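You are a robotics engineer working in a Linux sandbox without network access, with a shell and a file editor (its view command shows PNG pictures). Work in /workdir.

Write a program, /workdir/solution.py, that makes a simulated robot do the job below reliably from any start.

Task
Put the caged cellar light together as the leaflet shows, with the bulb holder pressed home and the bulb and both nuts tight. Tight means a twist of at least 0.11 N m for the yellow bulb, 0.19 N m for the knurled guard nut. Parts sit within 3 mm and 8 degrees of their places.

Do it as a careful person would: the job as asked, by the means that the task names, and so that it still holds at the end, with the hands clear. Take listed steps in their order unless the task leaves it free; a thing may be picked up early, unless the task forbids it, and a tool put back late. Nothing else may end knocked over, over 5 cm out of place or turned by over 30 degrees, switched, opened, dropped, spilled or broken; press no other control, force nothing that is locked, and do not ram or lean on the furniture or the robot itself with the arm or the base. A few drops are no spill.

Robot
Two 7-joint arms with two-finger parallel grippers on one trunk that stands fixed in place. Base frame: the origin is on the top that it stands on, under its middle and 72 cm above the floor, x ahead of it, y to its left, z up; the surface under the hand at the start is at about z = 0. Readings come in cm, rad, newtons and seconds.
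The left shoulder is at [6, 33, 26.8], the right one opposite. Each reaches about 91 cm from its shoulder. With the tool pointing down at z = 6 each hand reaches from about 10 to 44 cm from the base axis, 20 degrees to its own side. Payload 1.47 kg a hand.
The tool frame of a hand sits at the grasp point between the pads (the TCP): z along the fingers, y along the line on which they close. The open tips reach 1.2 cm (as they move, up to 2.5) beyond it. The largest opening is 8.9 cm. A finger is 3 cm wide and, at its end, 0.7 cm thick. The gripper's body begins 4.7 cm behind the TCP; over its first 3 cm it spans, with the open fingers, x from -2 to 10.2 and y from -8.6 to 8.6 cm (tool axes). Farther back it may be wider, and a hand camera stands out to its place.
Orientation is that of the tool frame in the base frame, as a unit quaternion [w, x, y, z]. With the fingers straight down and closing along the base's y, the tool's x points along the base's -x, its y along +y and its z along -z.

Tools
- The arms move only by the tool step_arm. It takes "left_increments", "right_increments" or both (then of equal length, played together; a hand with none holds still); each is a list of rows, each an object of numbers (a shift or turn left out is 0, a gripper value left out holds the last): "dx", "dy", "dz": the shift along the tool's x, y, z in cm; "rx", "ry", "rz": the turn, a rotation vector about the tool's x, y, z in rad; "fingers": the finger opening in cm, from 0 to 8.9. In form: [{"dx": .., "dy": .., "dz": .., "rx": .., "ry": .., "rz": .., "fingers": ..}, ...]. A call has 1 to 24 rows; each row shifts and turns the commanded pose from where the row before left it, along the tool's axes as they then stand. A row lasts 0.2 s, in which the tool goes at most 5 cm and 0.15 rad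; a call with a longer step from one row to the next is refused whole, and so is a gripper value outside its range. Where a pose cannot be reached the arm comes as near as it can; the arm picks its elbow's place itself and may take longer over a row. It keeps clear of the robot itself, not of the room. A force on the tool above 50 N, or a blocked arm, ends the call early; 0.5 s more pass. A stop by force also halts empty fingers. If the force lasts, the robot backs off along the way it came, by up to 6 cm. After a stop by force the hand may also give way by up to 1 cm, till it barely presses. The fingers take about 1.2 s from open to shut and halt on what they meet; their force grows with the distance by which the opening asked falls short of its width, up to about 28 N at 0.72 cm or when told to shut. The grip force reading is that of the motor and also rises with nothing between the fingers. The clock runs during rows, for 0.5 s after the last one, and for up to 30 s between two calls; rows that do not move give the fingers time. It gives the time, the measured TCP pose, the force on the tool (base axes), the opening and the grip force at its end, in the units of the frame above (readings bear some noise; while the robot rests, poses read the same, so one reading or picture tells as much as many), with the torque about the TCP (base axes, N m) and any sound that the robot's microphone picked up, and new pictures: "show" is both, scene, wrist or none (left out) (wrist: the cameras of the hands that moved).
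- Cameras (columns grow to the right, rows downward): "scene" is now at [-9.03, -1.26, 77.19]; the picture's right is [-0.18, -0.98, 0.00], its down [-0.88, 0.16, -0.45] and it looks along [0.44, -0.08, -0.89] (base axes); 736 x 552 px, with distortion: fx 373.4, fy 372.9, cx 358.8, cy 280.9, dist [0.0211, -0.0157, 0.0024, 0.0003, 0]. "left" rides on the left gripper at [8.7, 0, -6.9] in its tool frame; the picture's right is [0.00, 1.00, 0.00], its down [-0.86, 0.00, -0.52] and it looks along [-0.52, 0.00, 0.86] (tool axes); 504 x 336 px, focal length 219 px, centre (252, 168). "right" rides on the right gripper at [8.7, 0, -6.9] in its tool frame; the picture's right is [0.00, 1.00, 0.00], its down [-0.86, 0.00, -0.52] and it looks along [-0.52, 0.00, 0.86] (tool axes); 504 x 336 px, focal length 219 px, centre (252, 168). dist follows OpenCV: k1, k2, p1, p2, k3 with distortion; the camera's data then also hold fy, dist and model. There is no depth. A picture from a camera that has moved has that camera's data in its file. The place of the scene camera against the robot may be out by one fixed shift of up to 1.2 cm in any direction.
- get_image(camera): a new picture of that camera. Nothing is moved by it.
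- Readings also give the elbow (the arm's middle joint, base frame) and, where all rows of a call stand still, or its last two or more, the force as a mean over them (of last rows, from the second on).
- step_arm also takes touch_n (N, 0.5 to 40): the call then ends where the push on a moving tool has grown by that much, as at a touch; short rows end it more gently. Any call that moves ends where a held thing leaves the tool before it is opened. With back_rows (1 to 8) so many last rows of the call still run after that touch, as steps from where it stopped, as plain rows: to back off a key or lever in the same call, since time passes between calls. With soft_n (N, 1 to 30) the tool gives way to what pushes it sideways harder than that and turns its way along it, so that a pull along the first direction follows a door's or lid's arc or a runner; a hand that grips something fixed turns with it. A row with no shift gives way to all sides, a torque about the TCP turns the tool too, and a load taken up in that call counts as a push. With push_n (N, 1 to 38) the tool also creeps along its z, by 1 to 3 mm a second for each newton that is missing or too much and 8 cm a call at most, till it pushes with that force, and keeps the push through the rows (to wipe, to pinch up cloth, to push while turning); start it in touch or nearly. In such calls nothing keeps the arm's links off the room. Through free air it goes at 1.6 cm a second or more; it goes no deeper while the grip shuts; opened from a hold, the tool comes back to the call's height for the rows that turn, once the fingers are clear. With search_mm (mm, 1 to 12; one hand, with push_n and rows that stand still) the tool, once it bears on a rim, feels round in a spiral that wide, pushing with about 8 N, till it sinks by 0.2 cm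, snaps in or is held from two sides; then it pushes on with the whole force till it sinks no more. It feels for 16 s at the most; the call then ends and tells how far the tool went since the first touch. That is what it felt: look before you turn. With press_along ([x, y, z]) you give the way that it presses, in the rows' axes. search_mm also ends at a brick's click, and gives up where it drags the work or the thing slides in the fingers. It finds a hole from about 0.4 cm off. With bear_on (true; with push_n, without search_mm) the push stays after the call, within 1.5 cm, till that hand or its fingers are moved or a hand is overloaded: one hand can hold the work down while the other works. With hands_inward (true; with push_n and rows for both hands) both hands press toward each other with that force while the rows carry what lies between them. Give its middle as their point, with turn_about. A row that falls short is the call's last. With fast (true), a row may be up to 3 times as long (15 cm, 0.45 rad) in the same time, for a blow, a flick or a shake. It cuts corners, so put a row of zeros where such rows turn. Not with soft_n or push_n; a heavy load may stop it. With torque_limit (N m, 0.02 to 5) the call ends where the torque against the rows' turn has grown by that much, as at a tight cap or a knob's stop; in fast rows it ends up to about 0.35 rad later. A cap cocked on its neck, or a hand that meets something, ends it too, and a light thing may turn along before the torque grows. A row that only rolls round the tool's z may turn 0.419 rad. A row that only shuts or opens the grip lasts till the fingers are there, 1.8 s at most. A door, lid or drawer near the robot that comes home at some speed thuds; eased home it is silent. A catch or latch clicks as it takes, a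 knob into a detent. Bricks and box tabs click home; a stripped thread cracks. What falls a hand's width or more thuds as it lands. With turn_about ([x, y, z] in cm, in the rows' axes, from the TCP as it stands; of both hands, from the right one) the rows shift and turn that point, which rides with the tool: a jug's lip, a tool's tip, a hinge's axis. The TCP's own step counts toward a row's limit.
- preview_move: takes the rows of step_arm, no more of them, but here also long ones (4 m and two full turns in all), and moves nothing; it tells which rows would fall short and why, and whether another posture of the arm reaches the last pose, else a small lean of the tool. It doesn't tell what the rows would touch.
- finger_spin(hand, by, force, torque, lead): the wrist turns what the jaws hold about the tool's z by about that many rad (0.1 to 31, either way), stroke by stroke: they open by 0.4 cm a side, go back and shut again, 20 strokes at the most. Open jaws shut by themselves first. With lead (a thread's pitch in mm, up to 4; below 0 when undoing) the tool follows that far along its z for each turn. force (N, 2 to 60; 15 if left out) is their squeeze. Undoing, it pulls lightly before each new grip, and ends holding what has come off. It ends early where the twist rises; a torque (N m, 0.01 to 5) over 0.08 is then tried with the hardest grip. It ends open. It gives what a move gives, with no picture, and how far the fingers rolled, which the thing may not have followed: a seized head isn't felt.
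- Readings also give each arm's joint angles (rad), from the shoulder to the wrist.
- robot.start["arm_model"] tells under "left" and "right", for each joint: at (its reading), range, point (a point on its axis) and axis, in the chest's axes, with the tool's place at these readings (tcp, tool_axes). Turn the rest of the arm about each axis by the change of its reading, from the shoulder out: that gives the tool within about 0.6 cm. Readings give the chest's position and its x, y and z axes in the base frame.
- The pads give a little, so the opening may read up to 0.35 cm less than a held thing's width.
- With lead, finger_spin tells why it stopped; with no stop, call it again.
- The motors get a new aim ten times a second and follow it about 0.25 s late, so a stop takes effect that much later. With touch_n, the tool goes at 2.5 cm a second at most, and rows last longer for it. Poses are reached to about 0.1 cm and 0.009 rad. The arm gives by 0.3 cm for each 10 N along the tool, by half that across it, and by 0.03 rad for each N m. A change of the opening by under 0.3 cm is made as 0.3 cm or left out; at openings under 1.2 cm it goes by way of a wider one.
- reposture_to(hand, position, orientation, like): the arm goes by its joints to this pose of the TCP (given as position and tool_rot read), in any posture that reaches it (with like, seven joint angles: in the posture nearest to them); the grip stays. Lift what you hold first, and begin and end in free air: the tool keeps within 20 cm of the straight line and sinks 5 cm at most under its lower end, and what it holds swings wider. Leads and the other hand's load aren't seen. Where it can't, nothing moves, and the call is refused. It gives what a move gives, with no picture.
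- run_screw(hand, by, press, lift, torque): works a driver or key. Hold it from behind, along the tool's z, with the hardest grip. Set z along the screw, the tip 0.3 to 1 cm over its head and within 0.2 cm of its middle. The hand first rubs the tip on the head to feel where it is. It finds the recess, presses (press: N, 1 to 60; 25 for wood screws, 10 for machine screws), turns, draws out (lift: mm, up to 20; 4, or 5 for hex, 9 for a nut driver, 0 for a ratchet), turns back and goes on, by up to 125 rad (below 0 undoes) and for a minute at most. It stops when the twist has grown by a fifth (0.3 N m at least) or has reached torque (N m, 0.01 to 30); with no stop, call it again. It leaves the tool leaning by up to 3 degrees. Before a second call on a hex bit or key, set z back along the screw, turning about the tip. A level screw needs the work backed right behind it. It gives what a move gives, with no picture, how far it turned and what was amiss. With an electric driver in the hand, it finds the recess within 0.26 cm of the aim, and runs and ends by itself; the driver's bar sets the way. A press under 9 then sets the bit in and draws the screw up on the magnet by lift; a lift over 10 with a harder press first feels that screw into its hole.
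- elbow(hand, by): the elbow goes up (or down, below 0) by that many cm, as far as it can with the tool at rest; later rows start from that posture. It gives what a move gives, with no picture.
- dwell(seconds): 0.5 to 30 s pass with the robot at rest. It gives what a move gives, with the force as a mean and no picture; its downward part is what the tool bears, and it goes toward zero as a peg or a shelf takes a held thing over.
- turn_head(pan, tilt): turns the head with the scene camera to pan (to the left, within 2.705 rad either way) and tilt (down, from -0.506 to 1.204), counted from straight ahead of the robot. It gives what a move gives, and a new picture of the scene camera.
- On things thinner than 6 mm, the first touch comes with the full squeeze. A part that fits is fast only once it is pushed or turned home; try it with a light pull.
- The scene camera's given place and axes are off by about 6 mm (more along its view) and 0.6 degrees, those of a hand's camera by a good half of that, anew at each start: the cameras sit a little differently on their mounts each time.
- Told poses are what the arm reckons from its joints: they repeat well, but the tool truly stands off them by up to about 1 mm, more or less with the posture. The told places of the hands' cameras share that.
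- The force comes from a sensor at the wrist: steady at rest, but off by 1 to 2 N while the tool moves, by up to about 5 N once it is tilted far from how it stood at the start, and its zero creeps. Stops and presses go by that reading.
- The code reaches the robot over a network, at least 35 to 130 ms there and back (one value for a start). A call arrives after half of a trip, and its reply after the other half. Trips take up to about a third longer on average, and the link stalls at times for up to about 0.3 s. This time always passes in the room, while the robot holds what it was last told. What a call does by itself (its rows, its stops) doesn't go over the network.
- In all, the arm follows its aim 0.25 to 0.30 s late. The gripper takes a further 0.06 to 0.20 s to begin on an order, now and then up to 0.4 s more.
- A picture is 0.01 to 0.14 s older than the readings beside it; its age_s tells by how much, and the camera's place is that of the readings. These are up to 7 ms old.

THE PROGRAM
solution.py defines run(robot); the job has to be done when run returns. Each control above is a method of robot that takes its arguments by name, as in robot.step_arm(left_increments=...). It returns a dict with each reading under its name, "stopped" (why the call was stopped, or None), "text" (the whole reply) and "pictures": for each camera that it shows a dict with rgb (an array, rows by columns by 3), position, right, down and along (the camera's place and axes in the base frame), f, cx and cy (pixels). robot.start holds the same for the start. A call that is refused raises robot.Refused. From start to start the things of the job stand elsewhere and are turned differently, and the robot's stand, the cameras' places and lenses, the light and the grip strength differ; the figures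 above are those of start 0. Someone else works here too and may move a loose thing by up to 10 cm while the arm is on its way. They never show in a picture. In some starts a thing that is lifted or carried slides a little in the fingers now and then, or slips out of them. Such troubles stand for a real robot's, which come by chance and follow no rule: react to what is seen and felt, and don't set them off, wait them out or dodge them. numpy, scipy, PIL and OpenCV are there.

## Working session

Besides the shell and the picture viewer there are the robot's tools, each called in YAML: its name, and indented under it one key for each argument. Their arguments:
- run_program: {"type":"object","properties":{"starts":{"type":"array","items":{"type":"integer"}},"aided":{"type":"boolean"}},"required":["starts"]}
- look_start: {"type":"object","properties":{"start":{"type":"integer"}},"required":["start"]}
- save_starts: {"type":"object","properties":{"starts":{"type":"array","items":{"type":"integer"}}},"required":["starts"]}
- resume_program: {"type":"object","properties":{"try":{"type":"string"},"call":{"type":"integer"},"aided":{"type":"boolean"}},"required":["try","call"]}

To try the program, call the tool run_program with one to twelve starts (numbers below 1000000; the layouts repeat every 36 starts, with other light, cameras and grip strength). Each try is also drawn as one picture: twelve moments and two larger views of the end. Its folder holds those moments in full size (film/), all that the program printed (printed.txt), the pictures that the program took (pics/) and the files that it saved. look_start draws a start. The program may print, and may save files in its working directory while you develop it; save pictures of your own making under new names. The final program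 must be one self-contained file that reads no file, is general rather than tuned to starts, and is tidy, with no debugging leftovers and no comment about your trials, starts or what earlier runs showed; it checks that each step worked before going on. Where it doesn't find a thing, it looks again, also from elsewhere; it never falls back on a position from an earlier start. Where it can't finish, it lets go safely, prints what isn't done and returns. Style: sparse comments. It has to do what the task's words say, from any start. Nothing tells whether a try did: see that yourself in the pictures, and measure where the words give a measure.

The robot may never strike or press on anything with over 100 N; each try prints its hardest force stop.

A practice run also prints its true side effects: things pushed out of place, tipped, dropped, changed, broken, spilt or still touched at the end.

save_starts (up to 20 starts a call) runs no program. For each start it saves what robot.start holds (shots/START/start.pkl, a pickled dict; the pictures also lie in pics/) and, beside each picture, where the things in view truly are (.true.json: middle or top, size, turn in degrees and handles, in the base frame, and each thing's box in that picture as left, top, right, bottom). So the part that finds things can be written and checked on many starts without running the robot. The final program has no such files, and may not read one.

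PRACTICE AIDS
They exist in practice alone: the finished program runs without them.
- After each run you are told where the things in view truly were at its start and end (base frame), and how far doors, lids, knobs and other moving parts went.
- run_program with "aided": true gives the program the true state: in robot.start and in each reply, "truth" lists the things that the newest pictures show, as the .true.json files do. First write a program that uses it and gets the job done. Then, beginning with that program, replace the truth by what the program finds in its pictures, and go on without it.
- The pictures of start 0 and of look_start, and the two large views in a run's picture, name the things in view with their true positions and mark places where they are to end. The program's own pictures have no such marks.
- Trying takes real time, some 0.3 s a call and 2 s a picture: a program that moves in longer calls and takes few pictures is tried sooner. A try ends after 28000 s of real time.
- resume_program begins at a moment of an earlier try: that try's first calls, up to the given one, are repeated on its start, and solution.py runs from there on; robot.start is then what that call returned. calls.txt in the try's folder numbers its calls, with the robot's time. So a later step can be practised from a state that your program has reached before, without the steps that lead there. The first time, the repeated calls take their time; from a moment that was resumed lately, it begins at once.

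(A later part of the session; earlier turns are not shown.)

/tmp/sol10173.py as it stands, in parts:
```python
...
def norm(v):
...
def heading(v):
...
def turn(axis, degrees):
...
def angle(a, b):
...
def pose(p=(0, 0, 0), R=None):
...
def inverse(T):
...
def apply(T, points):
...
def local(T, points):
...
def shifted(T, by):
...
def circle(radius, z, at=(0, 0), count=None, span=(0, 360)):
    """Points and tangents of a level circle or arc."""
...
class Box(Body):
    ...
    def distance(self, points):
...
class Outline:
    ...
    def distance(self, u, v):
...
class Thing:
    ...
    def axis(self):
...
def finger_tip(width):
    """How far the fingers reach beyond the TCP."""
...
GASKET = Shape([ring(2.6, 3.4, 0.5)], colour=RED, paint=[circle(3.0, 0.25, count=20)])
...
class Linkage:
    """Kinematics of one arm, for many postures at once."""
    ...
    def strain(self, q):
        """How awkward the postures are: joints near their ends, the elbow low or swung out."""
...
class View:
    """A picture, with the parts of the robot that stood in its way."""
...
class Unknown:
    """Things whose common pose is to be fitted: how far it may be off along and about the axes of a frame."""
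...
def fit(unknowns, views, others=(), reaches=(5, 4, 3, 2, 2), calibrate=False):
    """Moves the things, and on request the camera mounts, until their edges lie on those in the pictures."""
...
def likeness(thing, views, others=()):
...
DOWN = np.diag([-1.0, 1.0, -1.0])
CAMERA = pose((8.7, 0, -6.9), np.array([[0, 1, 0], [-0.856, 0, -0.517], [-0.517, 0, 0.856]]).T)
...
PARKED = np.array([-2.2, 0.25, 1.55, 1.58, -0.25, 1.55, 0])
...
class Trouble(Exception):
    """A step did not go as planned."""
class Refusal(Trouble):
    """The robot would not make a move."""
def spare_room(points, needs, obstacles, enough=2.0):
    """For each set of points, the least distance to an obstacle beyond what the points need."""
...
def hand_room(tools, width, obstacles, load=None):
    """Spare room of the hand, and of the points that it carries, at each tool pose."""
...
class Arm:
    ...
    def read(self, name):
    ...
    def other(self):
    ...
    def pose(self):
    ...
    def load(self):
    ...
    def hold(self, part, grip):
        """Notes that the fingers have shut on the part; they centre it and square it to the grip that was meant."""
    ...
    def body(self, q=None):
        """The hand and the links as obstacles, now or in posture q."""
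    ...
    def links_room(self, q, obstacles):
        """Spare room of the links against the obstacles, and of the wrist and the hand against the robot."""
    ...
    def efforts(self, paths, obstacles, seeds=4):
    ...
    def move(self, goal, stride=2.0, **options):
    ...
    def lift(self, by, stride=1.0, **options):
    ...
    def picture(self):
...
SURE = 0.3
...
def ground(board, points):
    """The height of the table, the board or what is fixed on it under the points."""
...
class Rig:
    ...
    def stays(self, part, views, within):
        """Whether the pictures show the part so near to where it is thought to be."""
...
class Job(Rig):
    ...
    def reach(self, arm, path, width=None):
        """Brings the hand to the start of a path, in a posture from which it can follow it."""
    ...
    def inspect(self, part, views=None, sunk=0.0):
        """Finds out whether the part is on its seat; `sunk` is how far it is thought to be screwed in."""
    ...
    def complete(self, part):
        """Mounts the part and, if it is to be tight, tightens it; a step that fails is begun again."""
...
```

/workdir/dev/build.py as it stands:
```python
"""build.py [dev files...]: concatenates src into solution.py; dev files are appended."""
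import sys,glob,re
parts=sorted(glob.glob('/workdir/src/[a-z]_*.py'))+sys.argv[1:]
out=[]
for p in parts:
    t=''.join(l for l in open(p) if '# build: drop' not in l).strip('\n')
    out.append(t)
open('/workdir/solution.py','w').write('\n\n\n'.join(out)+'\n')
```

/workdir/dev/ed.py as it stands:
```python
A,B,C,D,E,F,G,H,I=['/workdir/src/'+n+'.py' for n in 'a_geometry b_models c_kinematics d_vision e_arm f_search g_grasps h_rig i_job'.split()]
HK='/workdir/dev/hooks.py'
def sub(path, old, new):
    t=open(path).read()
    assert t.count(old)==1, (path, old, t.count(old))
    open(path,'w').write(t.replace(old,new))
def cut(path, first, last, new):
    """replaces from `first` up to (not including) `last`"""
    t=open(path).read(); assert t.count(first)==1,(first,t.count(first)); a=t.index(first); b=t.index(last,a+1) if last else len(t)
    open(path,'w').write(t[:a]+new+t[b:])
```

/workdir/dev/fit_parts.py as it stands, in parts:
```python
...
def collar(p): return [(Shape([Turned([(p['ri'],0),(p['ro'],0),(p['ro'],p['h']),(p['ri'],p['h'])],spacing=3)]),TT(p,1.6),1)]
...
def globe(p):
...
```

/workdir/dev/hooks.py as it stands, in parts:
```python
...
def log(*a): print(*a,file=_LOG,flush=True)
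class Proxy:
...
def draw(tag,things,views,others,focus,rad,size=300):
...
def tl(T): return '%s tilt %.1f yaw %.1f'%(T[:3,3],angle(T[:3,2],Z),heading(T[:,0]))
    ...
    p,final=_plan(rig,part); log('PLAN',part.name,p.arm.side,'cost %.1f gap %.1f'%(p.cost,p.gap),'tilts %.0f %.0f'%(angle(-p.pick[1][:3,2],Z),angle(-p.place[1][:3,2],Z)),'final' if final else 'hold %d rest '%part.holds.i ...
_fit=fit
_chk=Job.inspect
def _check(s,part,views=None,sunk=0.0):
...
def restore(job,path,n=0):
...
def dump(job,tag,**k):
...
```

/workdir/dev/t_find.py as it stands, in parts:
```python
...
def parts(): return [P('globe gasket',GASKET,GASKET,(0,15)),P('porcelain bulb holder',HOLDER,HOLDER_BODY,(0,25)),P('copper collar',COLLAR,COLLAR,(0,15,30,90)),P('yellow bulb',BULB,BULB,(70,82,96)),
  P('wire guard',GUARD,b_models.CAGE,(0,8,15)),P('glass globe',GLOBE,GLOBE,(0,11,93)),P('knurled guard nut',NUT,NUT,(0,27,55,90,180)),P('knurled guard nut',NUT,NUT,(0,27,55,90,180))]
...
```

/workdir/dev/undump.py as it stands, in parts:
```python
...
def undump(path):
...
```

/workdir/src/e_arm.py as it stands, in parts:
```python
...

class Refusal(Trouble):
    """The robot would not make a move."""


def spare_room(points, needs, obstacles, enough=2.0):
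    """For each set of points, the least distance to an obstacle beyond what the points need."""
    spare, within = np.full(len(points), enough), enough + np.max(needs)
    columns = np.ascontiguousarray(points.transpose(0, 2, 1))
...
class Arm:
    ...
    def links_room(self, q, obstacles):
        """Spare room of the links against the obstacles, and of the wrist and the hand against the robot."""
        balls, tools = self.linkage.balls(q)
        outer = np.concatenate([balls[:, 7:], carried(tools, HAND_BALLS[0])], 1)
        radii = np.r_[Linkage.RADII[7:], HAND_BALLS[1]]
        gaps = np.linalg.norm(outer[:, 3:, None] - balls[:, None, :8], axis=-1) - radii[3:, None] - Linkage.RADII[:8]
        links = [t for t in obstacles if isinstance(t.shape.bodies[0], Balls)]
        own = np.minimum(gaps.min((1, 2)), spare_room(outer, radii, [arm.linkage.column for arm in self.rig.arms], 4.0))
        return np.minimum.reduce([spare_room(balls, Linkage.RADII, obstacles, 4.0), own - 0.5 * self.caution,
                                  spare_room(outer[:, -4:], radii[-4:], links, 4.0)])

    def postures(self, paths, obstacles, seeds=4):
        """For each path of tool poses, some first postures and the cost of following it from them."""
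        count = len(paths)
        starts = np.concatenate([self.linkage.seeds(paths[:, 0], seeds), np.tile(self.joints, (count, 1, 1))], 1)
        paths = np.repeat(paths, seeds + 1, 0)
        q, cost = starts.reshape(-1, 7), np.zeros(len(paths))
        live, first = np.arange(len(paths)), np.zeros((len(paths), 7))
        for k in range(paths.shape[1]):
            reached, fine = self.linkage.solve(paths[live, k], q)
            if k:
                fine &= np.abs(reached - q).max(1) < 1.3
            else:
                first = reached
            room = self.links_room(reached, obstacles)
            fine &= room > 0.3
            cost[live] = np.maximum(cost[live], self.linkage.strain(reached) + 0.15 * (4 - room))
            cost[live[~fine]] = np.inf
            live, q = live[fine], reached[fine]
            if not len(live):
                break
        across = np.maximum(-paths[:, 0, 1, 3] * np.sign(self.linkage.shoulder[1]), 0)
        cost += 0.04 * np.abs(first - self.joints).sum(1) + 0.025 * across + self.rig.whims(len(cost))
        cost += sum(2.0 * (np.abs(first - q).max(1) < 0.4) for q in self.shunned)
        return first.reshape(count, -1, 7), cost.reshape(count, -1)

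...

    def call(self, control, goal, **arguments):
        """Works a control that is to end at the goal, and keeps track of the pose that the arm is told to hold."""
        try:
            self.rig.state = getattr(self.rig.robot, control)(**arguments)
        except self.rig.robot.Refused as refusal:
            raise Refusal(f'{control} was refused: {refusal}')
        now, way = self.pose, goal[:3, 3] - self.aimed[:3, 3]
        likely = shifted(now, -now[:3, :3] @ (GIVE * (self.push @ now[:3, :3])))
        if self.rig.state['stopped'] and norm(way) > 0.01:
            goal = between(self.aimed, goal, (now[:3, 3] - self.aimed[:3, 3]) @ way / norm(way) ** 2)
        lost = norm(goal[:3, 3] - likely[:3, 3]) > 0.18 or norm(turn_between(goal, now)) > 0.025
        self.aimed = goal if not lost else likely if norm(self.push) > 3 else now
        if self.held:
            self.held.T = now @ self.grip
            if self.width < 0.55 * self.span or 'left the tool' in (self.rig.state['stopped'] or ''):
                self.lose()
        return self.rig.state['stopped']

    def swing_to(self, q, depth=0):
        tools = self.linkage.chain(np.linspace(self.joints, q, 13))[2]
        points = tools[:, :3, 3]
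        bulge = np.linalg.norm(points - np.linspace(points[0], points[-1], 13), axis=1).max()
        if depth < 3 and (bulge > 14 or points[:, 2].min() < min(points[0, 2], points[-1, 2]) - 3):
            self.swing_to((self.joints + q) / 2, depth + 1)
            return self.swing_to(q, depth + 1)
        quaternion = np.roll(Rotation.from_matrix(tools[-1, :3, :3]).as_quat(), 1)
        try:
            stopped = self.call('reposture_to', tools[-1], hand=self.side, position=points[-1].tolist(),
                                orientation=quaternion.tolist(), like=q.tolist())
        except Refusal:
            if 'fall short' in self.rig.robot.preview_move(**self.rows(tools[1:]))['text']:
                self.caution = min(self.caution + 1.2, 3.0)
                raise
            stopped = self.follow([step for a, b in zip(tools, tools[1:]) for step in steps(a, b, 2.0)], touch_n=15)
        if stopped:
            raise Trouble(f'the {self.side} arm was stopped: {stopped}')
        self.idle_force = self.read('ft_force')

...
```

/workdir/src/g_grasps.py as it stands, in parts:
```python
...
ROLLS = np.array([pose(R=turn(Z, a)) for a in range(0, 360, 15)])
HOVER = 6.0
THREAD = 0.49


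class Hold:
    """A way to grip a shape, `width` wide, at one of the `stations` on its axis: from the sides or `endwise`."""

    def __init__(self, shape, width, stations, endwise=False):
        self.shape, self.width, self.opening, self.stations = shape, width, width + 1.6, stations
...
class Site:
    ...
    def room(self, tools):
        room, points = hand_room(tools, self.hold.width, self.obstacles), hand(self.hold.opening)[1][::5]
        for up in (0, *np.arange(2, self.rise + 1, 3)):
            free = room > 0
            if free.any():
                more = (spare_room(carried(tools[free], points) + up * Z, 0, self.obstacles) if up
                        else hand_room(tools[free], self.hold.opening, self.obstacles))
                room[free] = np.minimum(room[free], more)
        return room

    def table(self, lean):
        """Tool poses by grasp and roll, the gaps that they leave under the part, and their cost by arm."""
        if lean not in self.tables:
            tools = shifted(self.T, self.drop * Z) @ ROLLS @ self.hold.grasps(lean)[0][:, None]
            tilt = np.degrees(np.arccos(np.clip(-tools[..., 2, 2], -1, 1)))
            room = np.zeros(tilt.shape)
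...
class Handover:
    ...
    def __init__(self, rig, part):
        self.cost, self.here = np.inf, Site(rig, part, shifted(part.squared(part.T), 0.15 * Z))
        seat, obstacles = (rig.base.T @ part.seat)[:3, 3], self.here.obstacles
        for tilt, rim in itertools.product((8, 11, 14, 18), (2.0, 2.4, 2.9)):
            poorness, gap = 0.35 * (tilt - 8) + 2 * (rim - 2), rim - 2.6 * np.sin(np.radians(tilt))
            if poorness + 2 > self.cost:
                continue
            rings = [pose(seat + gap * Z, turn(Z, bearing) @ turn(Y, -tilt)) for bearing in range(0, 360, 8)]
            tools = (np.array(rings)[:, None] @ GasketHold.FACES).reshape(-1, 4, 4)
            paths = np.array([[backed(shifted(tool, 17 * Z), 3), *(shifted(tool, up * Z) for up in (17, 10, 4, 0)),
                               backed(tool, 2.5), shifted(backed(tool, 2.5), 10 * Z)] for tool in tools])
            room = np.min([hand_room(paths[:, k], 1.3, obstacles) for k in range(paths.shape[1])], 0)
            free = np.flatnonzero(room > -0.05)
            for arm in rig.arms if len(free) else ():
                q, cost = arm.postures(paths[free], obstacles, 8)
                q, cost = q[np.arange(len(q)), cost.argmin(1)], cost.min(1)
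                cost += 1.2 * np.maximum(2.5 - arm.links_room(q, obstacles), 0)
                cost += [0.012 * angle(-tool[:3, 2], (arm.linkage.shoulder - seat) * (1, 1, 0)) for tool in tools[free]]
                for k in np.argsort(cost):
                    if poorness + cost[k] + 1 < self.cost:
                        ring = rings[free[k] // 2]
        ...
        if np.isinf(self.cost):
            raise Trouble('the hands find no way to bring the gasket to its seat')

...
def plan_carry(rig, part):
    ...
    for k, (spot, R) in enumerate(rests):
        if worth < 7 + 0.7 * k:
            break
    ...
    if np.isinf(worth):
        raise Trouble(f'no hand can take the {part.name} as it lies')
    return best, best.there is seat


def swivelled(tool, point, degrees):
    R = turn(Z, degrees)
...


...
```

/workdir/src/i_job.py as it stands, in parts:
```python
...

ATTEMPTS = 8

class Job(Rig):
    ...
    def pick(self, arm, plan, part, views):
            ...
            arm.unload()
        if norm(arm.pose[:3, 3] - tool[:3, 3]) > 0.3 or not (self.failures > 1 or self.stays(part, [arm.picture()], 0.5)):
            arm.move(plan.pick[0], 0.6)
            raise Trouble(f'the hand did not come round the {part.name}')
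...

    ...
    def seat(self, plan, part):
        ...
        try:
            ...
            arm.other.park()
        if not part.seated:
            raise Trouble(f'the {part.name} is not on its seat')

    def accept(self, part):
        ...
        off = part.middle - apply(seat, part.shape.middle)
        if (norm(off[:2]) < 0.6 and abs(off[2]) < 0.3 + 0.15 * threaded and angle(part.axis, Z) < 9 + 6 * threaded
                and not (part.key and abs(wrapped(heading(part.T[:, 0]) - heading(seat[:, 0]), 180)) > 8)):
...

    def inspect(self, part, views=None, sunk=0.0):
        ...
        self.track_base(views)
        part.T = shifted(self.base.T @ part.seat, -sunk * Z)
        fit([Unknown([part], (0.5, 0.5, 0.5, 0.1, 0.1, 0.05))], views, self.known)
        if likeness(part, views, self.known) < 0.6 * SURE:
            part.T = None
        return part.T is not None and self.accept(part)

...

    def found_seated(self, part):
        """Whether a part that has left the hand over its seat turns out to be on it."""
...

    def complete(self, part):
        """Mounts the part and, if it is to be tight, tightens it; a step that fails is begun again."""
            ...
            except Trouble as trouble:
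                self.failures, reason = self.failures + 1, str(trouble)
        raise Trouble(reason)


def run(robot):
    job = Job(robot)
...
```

View /tmp/m.png

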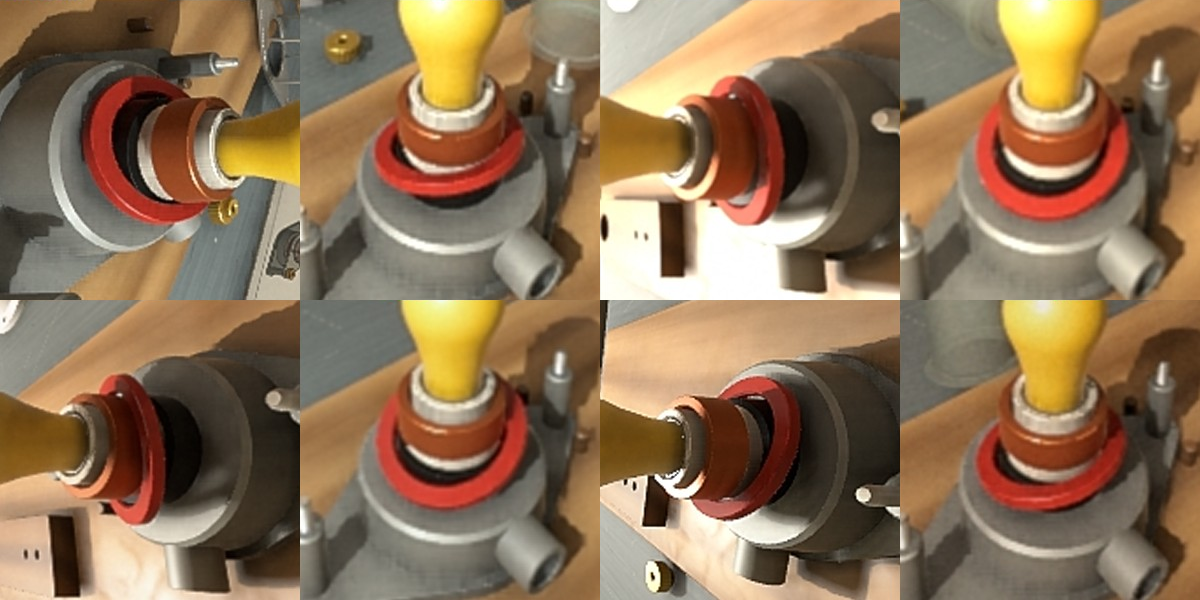

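```bash
cd /workdir; export OMP_NUM_THREADS=1 OPENBLAS_NUM_THREADS=1; cp -r src /tmp/src_048; python - <<'E'
exec(open('/workdir/dev/ed.py').read())
# caution and room
sub(E,'''class Refusal(Trouble):
    """The robot would not make a move."""
''','''class Refusal(Trouble):
    """The robot would not make a move."""


class Cramped(Trouble):
    """There is no grasp for a part as it lies."""
''')
sub(E,"""        own = np.minimum(gaps.min((1, 2)), spare_room(outer, radii, [arm.linkage.column for arm in self.rig.arms], 4.0))
        return np.minimum.reduce([spare_room(balls, Linkage.RADII, obstacles, 4.0), own - 0.5 * self.caution,
                                  spare_room(outer[:, -4:], radii[-4:], links, 4.0)])
""","""        own = [gaps.min((1, 2)), spare_room(outer, radii, [arm.linkage.column for arm in self.rig.arms], 4.0)]
        if self.caution:
            own.append(spare_room(balls, Linkage.RADII, [self.rig.mast], 4.0))
        return np.minimum.reduce([spare_room(balls, Linkage.RADII, obstacles, 4.0), np.min(own, 0) - 0.5 * self.caution,
                                  spare_room(outer[:, -4:], radii[-4:], links, 4.0)])
""")
sub(E,"""            cost[live] = np.maximum(cost[live], self.linkage.strain(reached) + 0.15 * (4 - room))
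""","""            closeness = 0.15 * (4 - room) + 1.3 * np.maximum(2.2 - room, 0)
            cost[live] = np.maximum(cost[live], self.linkage.strain(reached) + closeness)
""")
sub(G,"""                cost += 1.2 * np.maximum(2.5 - arm.links_room(q, obstacles), 0)
""","")
sub(E,"""        now, way = self.pose, goal[:3, 3] - self.aimed[:3, 3]
""","""        if 'out of reach' in self.rig.state['text']:
            self.take_care()
        now, way = self.pose, goal[:3, 3] - self.aimed[:3, 3]
""")
sub(E,"""                self.caution = min(self.caution + 1.2, 3.0)
""","""                self.take_care()
""")
sub(E,"""    def call(self, control, goal, **arguments):""","""    def take_care(self):
        \"\"\"Keeps farther off the robot's body from now on, which the robot has found the arm too near.\"\"\"
        self.caution = min(self.caution + 1.2, 3.0)

    def call(self, control, goal, **arguments):""")
sub(G,"if worth < 7 + 0.7 * k:","if worth < 6.3 + 0.7 * k:")
sub(G,"raise Trouble(f'no hand can take the","raise Cramped(f'no hand can take the")
sub(G,"""            raise Trouble('the hands find no way to bring""","""            raise Cramped('the hands find no way to bring""")
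sub(G,"""        for tilt, rim in itertools.product((8, 11, 14, 18), (2.0, 2.4, 2.9)):""","""        for tilt, rim in itertools.product((8, 11, 14, 18), (2.0, 2.4, 2.9)):""")
# own part on the way down
sub(G,"""                room[free] = np.minimum(room[free], more)
        return room
""","""                room[free] = np.minimum(room[free], more)
        itself = [Thing(self.hold.shape, shifted(self.T, self.drop * Z))]
        for up in 1, 2, 3.5:
            askew = (room > 0) & (np.abs(tools[:, 2, 1]) > 0.05)
            if askew.any():
                room[askew] = np.minimum(room[askew], hand_room(pose(up * Z) @ tools[askew], self.hold.opening, itself))
        return room
""")
sub(G,"""def swivelled(tool, point, degrees):""",'''def best_path(rig, part, paths, costs, width):
    """Of paths for an empty hand that is to touch nothing but the part, the cheapest, and the arm for it."""
    obstacles, free = [t for t in rig.things if t.T is not None and t is not part], np.argsort(costs)
    for k in reversed(range(paths.shape[1])):
        free = free[hand_room(paths[free, k], width, obstacles) > 0]
    free = free[:150]
    totals = np.array([costs[free] + arm.efforts(paths[free], [*obstacles, *arm.other.body(PARKED)])
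                       for arm in rig.arms if len(free)])
    if np.isinf(totals).all():
        raise Trouble(f'no hand gets at the {part.name}')
    a, k = np.unravel_index(totals.argmin(), totals.shape)
    return rig.arms[a], paths[free[k]]


def plan_tamp(rig, part):
    """A path on which the open fingers come down on either side of the holder, with their corners on the gasket."""
    tools, costs = [], []
    for lean in 45, 54, 61, 72, -45, -54, -61:
        R = turn(Y, lean) @ DOWN
        corner = min((R @ (x, 0, finger_tip(ASTRIDE)) for x in (1.5, -1.5)), key=lambda point: point[2])
        tools += list(rig.base.T @ part.seat @ ROLLS @ pose(0.4 * Z - corner, R))
        costs += [0.02 * abs(lean)] * len(ROLLS)
    paths = np.array([[shifted(tool, up * Z) for up in (12, 9, 6, 3, 0)] for tool in tools])
    return best_path(rig, part, paths, np.array(costs), ASTRIDE)


def plan_nudge(rig, part):
    """A path on which the shut fingers come down beside a part and push it to where there is more room."""
    skin, paths, costs = apply(part.T, part.core.skin), [], []
    middle, half = (skin.min(0) + skin.max(0)) / 2, np.ptp(skin[:, 2]) / 2
    others = [t for t in rig.known if t not in (part, rig.table, rig.board)]
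    attitudes = [(turn(Z, bearing) @ turn(Y, tilt) @ DOWN @ turn(Z, roll), 0.04 * tilt) for tilt in (0, 35)
                 for bearing in range(0, 360 if tilt else 1, 45) for roll in range(0, 360, 90)]
    for way in circle(1, 0, count=16)[0]:
        moved = skin + np.linspace(1, NUDGE, 5)[:, None, None] * way
        room = [t.distance(moved, 5).min(1) for t in others]
        edge = abs(local(rig.board.T, middle + NUDGE * way)[1]) - 27
        if (ground(rig.board, moved) - moved[..., 2]).max() > 0.4 or any(
                r.min() < -0.3 for r, t in zip(room, others) if t not in rig.loose):
            continue
        cost = max(edge, 0) - min(np.min(room, 0)[-1], 4) - 2 * min(np.min(room), 0)
        back = ((middle - skin) @ way).max()
        for (R, tilted), level_with, gap in itertools.product(attitudes, (-0.6, -0.2, 0.3), (1.3, 2.2)):
            R = turn(Z, heading(way)) @ R
            tool = pose(middle - (back + gap) * way + level_with * min(half, 2) * Z - finger_tip(0) * R[:, 2], R)
            paths.append([*(shifted(tool, up * Z) for up in (HOVER, 3, 0)),
                          *(shifted(tool, s * (NUDGE + gap - 1) * way) for s in (0.3, 0.6, 1))])
            costs.append(cost + tilted + level_with)
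    paths, costs = np.reshape(paths, (-1, 6, 4, 4)), np.array(costs)
    beside = np.min([hand_room(paths[:, k], 0, [part]) for k in range(3)], 0) > 0.1
    return best_path(rig, part, paths[beside], costs[beside], 0)


def swivelled(tool, point, degrees):''')
sub(G,"THREAD = 0.49\n","""THREAD = 0.49
NUDGE = 5.0
ASTRIDE = 5.4
# Poses, against its seat, in which the gasket may hang round the socket, the holder or the collar.
PERCHES = [pose(up * Z, turn(Z, bearing) @ turn(Y, tilt)) for tilt, up in ((13, 0.8), (22, 1.5), (33, 2.6))
           for bearing in range(0, 360, 45)]
""")
sub(I,"ATTEMPTS = 8","ATTEMPTS = 12")
sub(I,"""        if norm(arm.pose[:3, 3] - tool[:3, 3]) > 0.3 or not (self.failures > 1 or self.stays(part, [arm.picture()], 0.5)):
""","""        # Glass that lies on its side cannot be made out from so near.
        check = self.failures < 2 and not (part.shape.clear and part.axis[2] < 0.5)
        if norm(arm.pose[:3, 3] - tool[:3, 3]) > 0.3 or check and not self.stays(part, [arm.picture()], 0.5):
""")
sub(I,"abs(off[2]) < 0.3 + 0.15 * threaded and","-0.6 < off[2] < 0.3 + 0.15 * threaded and")
sub(I,"""        part.T = shifted(self.base.T @ part.seat, -sunk * Z)
        fit([Unknown([part], (0.5, 0.5, 0.5, 0.1, 0.1, 0.05))], views, self.known)
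        if likeness(part, views, self.known) < 0.6 * SURE:
            part.T = None
        return""","""        seat, found = shifted(self.base.T @ part.seat, -sunk * Z), []
        for part.T in [seat, *(seat @ perch for perch in PERCHES if part.shape is GASKET)]:
            fit([Unknown([part], (0.5, 0.5, 0.5, 0.1, 0.1, 0.05))], views, self.known)
            found.append((likeness(part, views, self.known), part.T))
        score, T = max(found, key=lambda pair: pair[0])
        part.T = T if score > 0.8 * SURE else None
        return""")
sub(I,"""        if not part.seated:
            raise Trouble(f'the {part.name} is not on its seat')
""","""        if not part.seated:
            raise Trouble(f'the {part.name} is not on its seat')
""")
cut(I,"    def found_seated(self, part):","    def complete(self, part):",'''    def tamp(self, part):
        """Presses down a gasket that hangs aslant. Where that fails, it is left to the rim of the globe."""
        for _ in range(2):
            with contextlib.suppress(Trouble):
                arm, path = plan_tamp(self, part)
                self.reach(arm, path, ASTRIDE)
                arm.move(path[-1], 0.3, touch_n=8)
                arm.move(path[0], 0.6)
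                if self.inspect(part):
                    return
            self.failures += 1
        part.T, part.seated = self.base.T @ part.seat, True

    def nudge(self, part):
        arm, path = plan_nudge(self, part)
        self.reach(arm, path, 0.1)
        if not arm.move(path[2], 0.4, touch_n=6):
            arm.move(path[-1], 0.3, touch_n=10)
        gone = (arm.pose - path[2])[:3, 3] * (1, 1, 0)
        part.T, part.left_at = None, part.middle + gone
        arm.move(shifted(arm.aimed, -0.1 * gone))
        arm.lift(path[0][2, 3] - arm.pose[2, 3], 0.6)

    def found_seated(self, part):
        """Whether a part that has left the hand over its seat turns out to be on it."""
        if part.left_at is not None and norm(part.left_at[:2] - (self.base.T @ part.seat)[:2, 3]) < 3:
            if not self.inspect(part) and part.shape is GASKET and part.T is not None:
                self.tamp(part)
        return part.seated

''')
sub(I,"""                self.failures, reason = self.failures + 1, str(trouble)
""","""                self.failures, reason = self.failures + 1, str(trouble)
                if isinstance(trouble, Cramped):
                    with contextlib.suppress(Trouble):
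                        self.nudge(part)
""")
E
cat > /tmp/h.py <<'E'
exec(open('/workdir/dev/undump.py').read())
import time
job,d=undump('/workdir/runs/048_start64/dump_plan_81.pkl'); part=job.parts[0]
t=time.process_time(); arm,path=plan_nudge(job,part); print(arm.side,path[:,:3,3],path[0,:3,:3],time.process_time()-t)
for f in ('048_start57','048_start49','046_start24','048_start68'):
    import glob
    p=[p for p in sorted(glob.glob(f'/workdir/runs/{f}/dump_plan_*'),key=lambda s:int(s.split('_')[-1][:-4])) if pickle.load(open(p,'rb'))['part']==4][0]
    job,d=undump(p); part=job.parts[3]
    t=time.process_time(); arm,path=plan_tamp(job,part); print(arm.side,path[-1,:3,3]-job.base.T[:3,3],angle(-path[0,:3,2],Z),path[0,:3,0],time.process_time()-t)
E
python /tmp/h.py
```

```text
right [[ 37.17 -19.29  10.42]
 [ 37.17 -19.29   7.42]
 [ 37.17 -19.29   4.42]
 [ 37.53 -21.12   4.42]
 [ 37.9  -22.94   4.42]
 [ 38.38 -25.38   4.42]] [[ 0.2  -0.98  0.  ]
 [-0.98 -0.2   0.  ]
 [ 0.    0.   -1.  ]] 2.792181095
right [ 0.86 -0.21  7.12] 53.905668115943826 [ 0.57 -0.15 -0.81] 0.2997851330000003
left [0.27 0.85 7.12] 54.01174657549206 [-0.17 -0.56  0.81] 0.3578771559999998
left [0.79 0.43 7.12] 54.03351100361502 [ 0.52  0.27 -0.81] 0.33270291699999976
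right [ 0.9  -0.04  7.12] 54.03340957770985 [ 0.59 -0.03 -0.81] 0.26697008400000044
```

```bash
cd /workdir; export OMP_NUM_THREADS=1 OPENBLAS_NUM_THREADS=1; cat runs/048_start57/pics/005_left.json | head -c 600; echo; cat > dev/hung.py <<'E'
exec(open('/workdir/dev/undump.py').read())
import glob,json,re,time,os
from PIL import Image
for f in sorted(glob.glob('/workdir/runs/%s_start*/log.txt'%sys.argv[1])):
    r=os.path.dirname(f); n=0
    ps=[p for p in sorted(glob.glob(r+'/dump_plan_*'),key=lambda s:int(s.split('_')[-1][:-4])) if pickle.load(open(p,'rb'))['part']==4]
    if not ps: continue
    for l in open(f):
        m=re.match(r'  #(\d+) ',l)
        if m: n=int(m[1])
        if l.startswith('SEAT gasket'): break
    job,d=undump(ps[0]); part=job.parts[3]; views=[]
    for p in sorted(glob.glob(r+'/pics/*t.png')):
        k=int(os.path.basename(p).split('_')[0])
        if n<k<=n+2:
            j=json.load(open(p[:-3]+'json')); j['rgb']=np.array(Image.open(p).convert('RGB')); arm=job.arms['right' in os.path.basename(p)]
            told=pose(j['position'],np.array([j['right'],j['down'],j['along']]).T)
            views.append(View(j,arm.mount,told@inverse(CAMERA),1.3,[]))
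    t=time.process_time(); ok=job.inspect(part,views); seat=job.base.T@part.seat
    print(r[-11:],len(views),l[12:62],'->',ok,*(() if ok or part.T is None else (local(seat,part.T[:3,3]),'%.0f'%angle(part.axis,Z),'%.2f'%likeness(part,views,job.known))),'%.1fs'%(time.process_time()-t))
E
python dev/hung.py "04[468]"
```

```text
{"position": [21.95, 11.67, 31.27], "right": [0.3407, 0.9402, 0.001], "down": [0.7864, -0.2856, 0.5476], "along": [0.5152, -0.1857, -0.8368], "f": 218.9, "cx": 252.0, "cy": 168.0, "age_s": 0.098}Traceback (most recent call last):
  File "/workdir/dev/hung.py", line 19, in <module>
    t=time.process_time(); ok=job.inspect(part,views); seat=job.base.T@part.seat
                              ~~~~~~~~~~~^^^^^^^^^^^^
  File "/workdir/src/i_job.py", line 197, in inspect
    views = views or self.look_twice(part.middle, part.size, 17 + 1.5 * part.size, 35)
                     ~~~~~~~~~~~~~~~^^^^^^^^^^^^^^^^^^^^^^^^^^^^^^^^^^^^^^^^^^^^^^^^^^
  File "/workdir/src/h_rig.py", line 61, in look_twice
    views = self.look(around(target, radius), distance, elevation)
  File "/workdir/src/h_rig.py", line 56, in look
    arm.travel(arm.viewpoints(points, distance, elevation, bearing, [] if low else [self.canopy]))
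    ~~~~~~~~~~^^^^^^^^^^^^^^^^^^^^^^^^^^^^^^^^^^^^^^^^^^^^^^^^^^^^^^^^^^^^^^^^^^^^^^^^^^^^^^^^^^^^
  File "/workdir/src/e_arm.py", line 329, in travel
    if self.go(goals):
       ~~~~~~~^^^^^^^
  File "/workdir/src/e_arm.py", line 322, in go
    self.swing_to(stop)
    ~~~~~~~~~~~~~^^^^^^
  File "/workdir/src/e_arm.py", line 294, in swing_to
    stopped = self.call('reposture_to', tools[-1], hand=self.side, position=points[-1].tolist(),
                        orientation=quaternion.tolist(), like=q.tolist())
  File "/workdir/src/e_arm.py", line 268, in call
    self.rig.state = getattr(self.rig.robot, control)(**arguments)
                     ~~~~~~~^^^^^^^^^^^^^^^^^^^^^^^^^
AttributeError: 'R' object has no attribute 'reposture_to'
```

```bash
cd /workdir; grep -B3 "SEAT gasket" runs/048_start57/log.txt | cut -c1-60 | head -5; ls runs/048_start57/pics | grep -E "^2[3-7].*png" | tr '\n' ' '; ls runs/044_start0 | head -30 | tr '\n' ' '; ls runs/044_start0/pics | wc -l;  ls runs/046_start24/pics | wc -l; grep -B2 "SEAT gasket" runs/044_start0/log.txt | cut -c1-60;  ls runs/044_start0/pics | grep -E "^2[3-7].*png" | tr '\n' ' '
```

```text
  #253 t445 step_a r 4 {'touch_n': 8} [ 35.41 -16.19   7.82]
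  #254 t446 step_a r 1  [ 36.16 -16.92   7.93] F [ 0.6 -2.1 
  #255 t448 step_a r 11  [ 36.05 -16.92  17.93] F [ 0.7 -2.4
SEAT gasket [-0.01  0.11  0.28] tilt 4.8 yaw 0.1 like 0.17 2
--
231_left.png 235_left.png 240_left.png 247_left.png 250_left.png 257_left.png 261_left.png 262_right.png 272_right.png 273_left.png 276_right.png 277_left.png 279_right.png calls.txt dump_plan_117.pkl dump_plan_144.pkl dump_plan_29.pkl dump_plan_293.pkl dump_plan_328.pkl dump_plan_376.pkl dump_plan_416.pkl dump_plan_620.pkl dump_plan_656.pkl dump_plan_680.pkl dump_plan_74.pkl film film.png log.txt o001_loc_bulb_holder.jpg o002_sight_bulb_holder.jpg o003_sight_bulb_holder.jpg o004_seat_bulb_holder.jpg o005_loc_collar.jpg o006_sight_collar.jpg o007_sight_collar.jpg o008_seat_collar.jpg o009_loc_bulb.jpg o010_loc_bulb.jpg o011_sight_bulb.jpg o012_sight_bulb.jpg o013_seat_bulb.jpg o014_seat_bulb.jpg o015_loc_gasket.jpg 284
258
  #276 t462 step_a l 2  [28.25 -8.91  7.09] F [1.2 0.2 1.3] 
  #277 t465 step_a l 11  [28.19 -8.84 17.05] F [1.2 0.1 1.3]
SEAT gasket [-0.09  0.08 -0.13] tilt 0.6 yaw -2.5 like 0.47 
246_right.png 248_right.png 252_left.png 257_left.png 262_left.png 271_right.png 274_right.png 
```

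```bash
cd /workdir; sed -n 255,265p runs/048_start57/calls.txt | cut -c1-150
```

```text
255 448.3 s step_arm
256 448.4 s get_image
257 448.4 s get_image
258 451.6 s reposture_to
259 454.4 s reposture_to
260 456.0 s reposture_to
261 457.6 s reposture_to
262 459.1 s reposture_to
263 459.2 s get_image
264 461.6 s reposture_to
265 461.7 s get_image
```

```bash
cd /workdir; export OMP_NUM_THREADS=1 OPENBLAS_NUM_THREADS=1; python - <<'E'
exec(open('/workdir/dev/ed.py').read())
sub('/workdir/dev/hung.py',"""    for p in sorted(glob.glob(r+'/pics/*t.png')):
        k=int(os.path.basename(p).split('_')[0])
""","""    ks=[int(c.split()[0]) for c in open(r+'/calls.txt') if 'get_image' in c]
    for k,p in zip(ks,sorted(glob.glob(r+'/pics/*t.png'),key=lambda p:int(os.path.basename(p).split('_')[0]))[2:]):
""")
sub('/workdir/dev/hung.py',"    t=time.process_time(); ok","    if not views: continue\n    t=time.process_time(); ok")
E
python dev/hung.py "04[468]"
```

```text
/044_start0 2 [-0.09  0.08 -0.13] tilt 0.6 yaw -2.5 like 0.47 2  -> True 1.4s
044_start10 2 [-0.1   0.05 -0.06] tilt 0.9 yaw -1.8 like 0.40 2  -> True 1.4s
044_start11 2 [-0.03  0.11 -0.18] tilt 0.4 yaw -2.1 like 0.46 2  -> True 1.3s
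/044_start2 2 [-0.02  0.1   0.02] tilt 0.3 yaw -0.8 like 0.47 2  -> True 1.3s
044_start22 2 [-0.02  0.06 -0.2 ] tilt 0.9 yaw -2.3 like 0.48 2  -> True 1.4s
/044_start3 2 [-0.09  0.01 -0.14] tilt 0.6 yaw -1.6 like 0.42 2  -> True 1.4s
044_start34 2 [-0.09 -0.07 -0.12] tilt 1.4 yaw -2.5 like 0.50 2  -> True 1.3s
/044_start6 2 [-0.08  0.06 -0.04] tilt 0.7 yaw -2.2 like 0.43 2  -> True 1.5s
/044_start7 2 [ 0.04  0.02 -0.23] tilt 0.3 yaw -1.3 like 0.50 2  -> True 1.3s
/044_start8 2 [-0.08  0.09 -0.24] tilt 1.8 yaw -1.9 like 0.46 2  -> True 1.5s
046_start12 2 [-0.07  0.06 -0.19] tilt 1.9 yaw -2.3 like 0.46 2  -> True 1.4s
046_start14 2 [-0.04  0.05 -0.07] tilt 0.4 yaw -2.0 like 0.43 2  -> True 1.4s
046_start15 2 [-0.07  0.12  0.04] tilt 0.8 yaw -2.9 like 0.39 2  -> True 1.3s
046_start17 2 [-0.08  0.07 -0.09] tilt 0.6 yaw -1.3 like 0.46 2  -> True 1.4s
046_start22 1 [-0.03  0.03 -0.19] tilt 0.6 yaw -1.6 like 0.48 2  -> True 0.7s
046_start23 2 [ 0.04  0.04 -0.2 ] tilt 0.3 yaw -0.4 like 0.50 2  -> True 1.4s
046_start24 2 [-0.19  0.12  0.08] tilt 1.7 yaw -2.7 like 0.28 2  -> False [-0.14  0.09  0.72] 16 0.46 1.4s
046_start25 2 [-0.08 -0.04  0.24] tilt 1.8 yaw -0.3 like 0.28 2  -> False [-0.04 -0.05  0.91] 16 0.42 1.3s
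/046_start4 1 [-0.07 -0.06 -0.12] tilt 1.5 yaw -2.7 like 0.46 2  -> True 0.7s
/046_start9 2 [-0.05  0.07 -0.2 ] tilt 0.5 yaw -2.4 like 0.51 2  -> True 1.3s
048_start41 2 [-0.02  0.11 -0.08] tilt 0.3 yaw -2.4 like 0.48 2  -> True 1.3s
048_start48 1 [-0.08  0.02 -0.21] tilt 0.6 yaw -1.1 like 0.48 2  -> True 0.7s
048_start49 2 [-0.02 -0.06 -0.11] tilt 7.7 yaw -2.1 like 0.24 2  -> False [-0.03 -0.04  1.25] 20 0.47 1.4s
048_start51 2 [-0.11  0.03 -0.12] tilt 0.6 yaw -2.8 like 0.43 2  -> True 1.3s
048_start57 2 [-0.01  0.11  0.28] tilt 4.8 yaw 0.1 like 0.17 2 b -> False [-0.05  0.03  1.31] 22 0.43 1.3s
048_start65 2 [-0.05  0.04 -0.08] tilt 0.3 yaw -2.6 like 0.44 2  -> True 1.3s
048_start67 2 [-0.14 -0.01 -0.25] tilt 0.3 yaw -2.8 like 0.44 2  -> True 1.3s
048_start68 2 [-0.17  0.09  0.08] tilt 1.6 yaw -3.3 like 0.28 2  -> False [-0.07 -0.01  0.69] 13 0.37 1.3s
048_start69 2 [-0.05  0.06 -0.06] tilt 0.6 yaw -1.5 like 0.45 2  -> True 1.4s
048_start71 2 [-0.07 -0.02 -0.1 ] tilt 0.7 yaw -1.6 like 0.43 2  -> True 1.4s
```

```bash
cd /workdir; cat > dev/res.py <<'E'
import glob as _g
LIMIT=6
def run(robot):
    p=Proxy(robot); job=Job(p); out=[]
    try:
        for path,first,last,call in CASES:
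            d=_pk.load(open('/workdir/runs/'+path,'rb'))
            t=float(open('/workdir/runs/'+path.split('/')[0]+'/calls.txt').read().split('\n')[call-1].split()[1])
            if abs(t-robot.start['t'])<1.0: break
        else: print('no case',robot.start['t']); return
        restore(job,'/workdir/runs/'+path,call)
        if first==3:
            g=job.parts[3]; g.T,g.seated,g.done=None,False,False; g.left_at=(job.base.T@g.seat)[:3,3]
        for part in job.parts[first:last+1]:
            job.complete(part); out.append(part.name[:2]+str(job.failures))
    except Exception: log(_tb.format_exc()); print('EXC',_tb.format_exc()[-200:])
    print(path,'calls',p.n,out)
CASES=[('048_start64/dump_plan_81.pkl',0,1,81),('048_start57/dump_plan_285.pkl',3,3,257),('048_start66/dump_plan_120.pkl',2,2,120)]
E
ls runs/048_start57/dump_plan* runs/048_start49/dump_plan* runs/048_start68/dump_plan* runs/046_start24/dump_plan* | tr '\n' ' '; for r in 048_start49 048_start68 046_start24 046_start25; do grep -B1 "SEAT gasket" runs/$r/log.txt | head -1 | cut -c1-30; done
cat >> dev/hooks.py <<'E'
_pt=plan_tamp
def plan_tamp(rig,part):
    r=_pt(rig,part); log('TAMP',r[0].side,'tilt %.0f'%angle(-r[1][0][:3,2],Z),r[1][-1][:3,3]); return r
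_pn=plan_nudge
def plan_nudge(rig,part):
    dump(rig,'nudge',part=rig.parts.index(part)); r=_pn(rig,part); log('NUDGE',part.name,r[0].side,'tilt %.0f'%angle(-r[1][0][:3,2],Z),r[1][2][:3,3],r[1][-1][:3,3]); return r
E
python - <<'E'
exec(open('/workdir/dev/ed.py').read())
cut(HK,"_fit=fit\n","_TR=[]","""_acc=Job.accept
_chk=Job.inspect
_FV=[]
def _check(s,part,views=None,sunk=0.0):
    global likeness
    lk,seen=likeness,[]
    def ll(thing,views,*a): r=lk(thing,views,*a); seen.append((r,thing.T,views)); return r
    likeness=ll
    try: r=_chk(s,part,views,sunk)
    finally: likeness=lk
    sc,T,views=max(seen,key=lambda x:x[0]); t=Thing(part.shape,T)
    log('SEAT',part.name,tl(pose(local(s.base.T@part.seat,t.middle)-part.shape.middle,T[:3,:3])),'like %.2f'%sc,len(views),r,'base',s.base.T[:3,3],'%.1f'%heading(s.base.T[:,0]),views and draw('seat '+part.name,[t,s.base],views,[k for k in s.known if k is not part],t.middle,part.size*1.3+2.5))
    return r
Job.inspect=_check
""")
E
```

```text
runs/046_start24/dump_plan_120.pkl runs/046_start24/dump_plan_272.pkl runs/046_start24/dump_plan_29.pkl runs/046_start24/dump_plan_318.pkl runs/046_start24/dump_plan_365.pkl runs/046_start24/dump_plan_582.pkl runs/046_start24/dump_plan_614.pkl runs/046_start24/dump_plan_75.pkl runs/048_start49/dump_plan_126.pkl runs/048_start49/dump_plan_157.pkl runs/048_start49/dump_plan_29.pkl runs/048_start49/dump_plan_312.pkl runs/048_start49/dump_plan_361.pkl runs/048_start49/dump_plan_405.pkl runs/048_start49/dump_plan_461.pkl runs/048_start49/dump_plan_674.pkl runs/048_start49/dump_plan_78.pkl runs/048_start57/dump_plan_121.pkl runs/048_start57/dump_plan_274.pkl runs/048_start57/dump_plan_29.pkl runs/048_start57/dump_plan_322.pkl runs/048_start57/dump_plan_364.pkl runs/048_start57/dump_plan_572.pkl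 runs/048_start57/dump_plan_602.pkl runs/048_start57/dump_plan_632.pkl runs/048_start57/dump_plan_657.pkl runs/048_start57/dump_plan_78.pkl runs/048_start68/dump_plan_140.pkl runs/048_start68/dump_plan_173.pkl runs/048_start68/dump_plan_28.pkl runs/048_start68/dump_plan_329.pkl runs/048_start68/dump_plan_373.pkl runs/048_start68/dump_plan_416.pkl runs/048_start68/dump_plan_627.pkl runs/048_start68/dump_plan_80.pkl runs/048_start68/dump_plan_98.pkl   #300 t570 step_a l 11  [29.2
  #313 t556 step_a l 10  [26.1
  #254 t446 step_a r 11  [18.8
  #256 t424 step_a l 11  [28.0
```

```bash
cd /workdir; for r in 048_start49 048_start68; do grep -B1 "SEAT gasket" runs/$r/log.txt | head -1 | cut -c1-30; done; sed -i "s#^CASES=.*#CASES=[('048_start64/dump_plan_81.pkl',0,1,81),('048_start57/dump_plan_274.pkl',3,3,257),('048_start66/dump_plan_120.pkl',2,2,120),('046_start24/dump_plan_272.pkl',3,3,256),('048_start71/dump_plan_292.pkl',4,4,292)]#" dev/res.py; ls runs/048_start71/dump_plan*; python dev/build.py dev/hooks.py dev/res.py
```

```text
  #300 t570 step_a l 11  [29.2
  #313 t556 step_a l 10  [26.1
runs/048_start71/dump_plan_140.pkl
runs/048_start71/dump_plan_293.pkl
runs/048_start71/dump_plan_309.pkl
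runs/048_start71/dump_plan_324.pkl
runs/048_start71/dump_plan_41.pkl
runs/048_start71/dump_plan_90.pkl
```

resume_program:
  try: "runs/048_start64"
  call: 81

```text
start 64: the program ran to its end; ended at 678 s after 282 calls; force stops 0; side effects: none; picture: runs/049_start64/film.png
truly, at the start (base frame, cm): copper collar middle [39.8, -17.9, 0.8], turned -156.0 degrees; globe gasket middle [21.2, 18.8, 2.3], turned -90.0 degrees; glass globe middle [7.7, 7.8, 3.1], turned -88.0 degrees; wire guard middle [38.2, 16.2, 7.4], turned 96.0 degrees; porcelain bulb holder middle [31.2, -21.0, 4.2], turned -90.0 degrees; yellow bulb middle [14.3, -24.6, 2.3], turned -177.0 degrees; knurled guard nut middle [40.6, -24.4, 0.8], turned 7.0 degrees; cellar light leaflet middle [56.7, -7.5, 13.3], turned -86.0 degrees; light base middle [26.8, -6.0, 3.9], turned -90.0 degrees; light parts board middle [26.2, -6.0, 1.6], turned -90.0 degrees; barrel holder middle [39.0, 36.3, 4.0], turned -90.0 degrees; projector lamp middle [29.8, 36.3, 4.6], turned -90.0 degrees
truly, at the end (base frame, cm): copper collar middle [25.9, -6.0, 7.2], turned 21.0 degrees; globe gasket middle [21.2, 18.8, 2.3], turned -90.0 degrees; glass globe middle [7.7, 7.8, 3.1], turned -88.0 degrees; wire guard middle [38.3, 16.2, 7.4], turned 96.0 degrees; porcelain bulb holder middle [26.0, -6.0, 6.5], turned -90.0 degrees; yellow bulb middle [14.3, -24.8, 2.3], turned -133.0 degrees; knurled guard nut middle [41.4, -24.9, 0.8], turned 21.0 degrees; knurled guard nut middle [22.1, -38.3, 0.8], turned 25.0 degrees; light base middle [26.7, -6.0, 3.9], turned -90.0 degrees; light parts board middle [26.2, -6.0, 1.6], turned -90.0 degrees; cellar light leaflet middle [56.7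, -7.5, 13.3], turned -86.0 degrees; projector leaflet middle [58.4, 64.0, 13.3], turned -90.0 degrees; projector base middle [24.3, 66.7, 5.9], turned -90.0 degrees; lamp hood middle [37.5, 90.5, 5.0], turned -90.0 degrees; lens barrel middle [39.7, 44.6, 3.6], turned -90.0 degrees; knurled hood nut middle [21.5, 35.0, 1.8], turned -90.0 degrees
048_start64/dump_plan_81.pkl calls 363 ['bu2', 'co1']
```

resume_program:
  try: "runs/048_start57"
  call: 257

```text
start 57: the program ran to its end; ended at 487 s after 19 calls; force stops 0; side effects: none; picture: runs/050_start57/film.png
truly, at the start (base frame, cm): copper collar middle [43.6, -23.5, 0.8], turned 114.0 degrees; globe gasket middle [26.2, 13.8, 2.3], turned -90.0 degrees; glass globe middle [16.4, -1.9, 5.6], turned 15.0 degrees; wire guard middle [36.0, 9.0, 7.7], turned -90.0 degrees; porcelain bulb holder middle [36.2, -26.0, 4.2], turned -90.0 degrees; yellow bulb middle [43.1, -37.7, 1.7], turned 40.0 degrees; knurled guard nut middle [37.4, -40.5, 2.0], turned 155.0 degrees; cellar light leaflet middle [59.5, -6.8, 13.3], turned -90.0 degrees; light base middle [31.8, -11.0, 3.9], turned -90.0 degrees; light parts board middle [31.2, -11.0, 1.6], turned -90.0 degrees; barrel holder middle [44.0, 31.3, 4.0], turned -90.0 degrees; projector lamp middle [34.8, 31.3, 4.6], turned -90.0 degrees
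truly, at the end (base frame, cm): copper collar middle [31.0, -11.2, 7.1], turned 54.0 degrees; globe gasket middle [31.1, -11.3, 4.5], turned 119.0 degrees; glass globe middle [16.4, -1.9, 5.6], turned 15.0 degrees; wire guard middle [36.0, 9.0, 7.7], turned -90.0 degrees; porcelain bulb holder middle [31.1, -11.2, 6.5], turned -90.0 degrees; yellow bulb middle [31.0, -11.2, 10.5], turned -65.0 degrees; knurled guard nut middle [22.6, -42.7, 0.8], turned -17.0 degrees; knurled guard nut middle [37.4, -40.5, 2.0], turned 155.0 degrees; light base middle [31.7, -11.2, 3.9], turned -90.0 degrees; light parts board middle [31.2, -11.0, 1.6], turned -90.0 degrees; cellar light leaflet middle [59.5, -6.8, 13.3], turned -90.0 degrees; lamp hood middle [42.5, 85.5, 5.0], turned -90.0 degrees; projector base middle [29.3, 61.7, 5.9], turned -90.0 degrees; projector lamp middle [34.8, 31.3, 4.6], turned -90.0 degrees; knurled hood nut middle [26.5, 30.0, 1.8], turned -90.0 degrees; projector leaflet middle [63.4, 59.0, 13.3], turned -90.0 degrees
048_start57/dump_plan_274.pkl calls 276 ['ga0']
```

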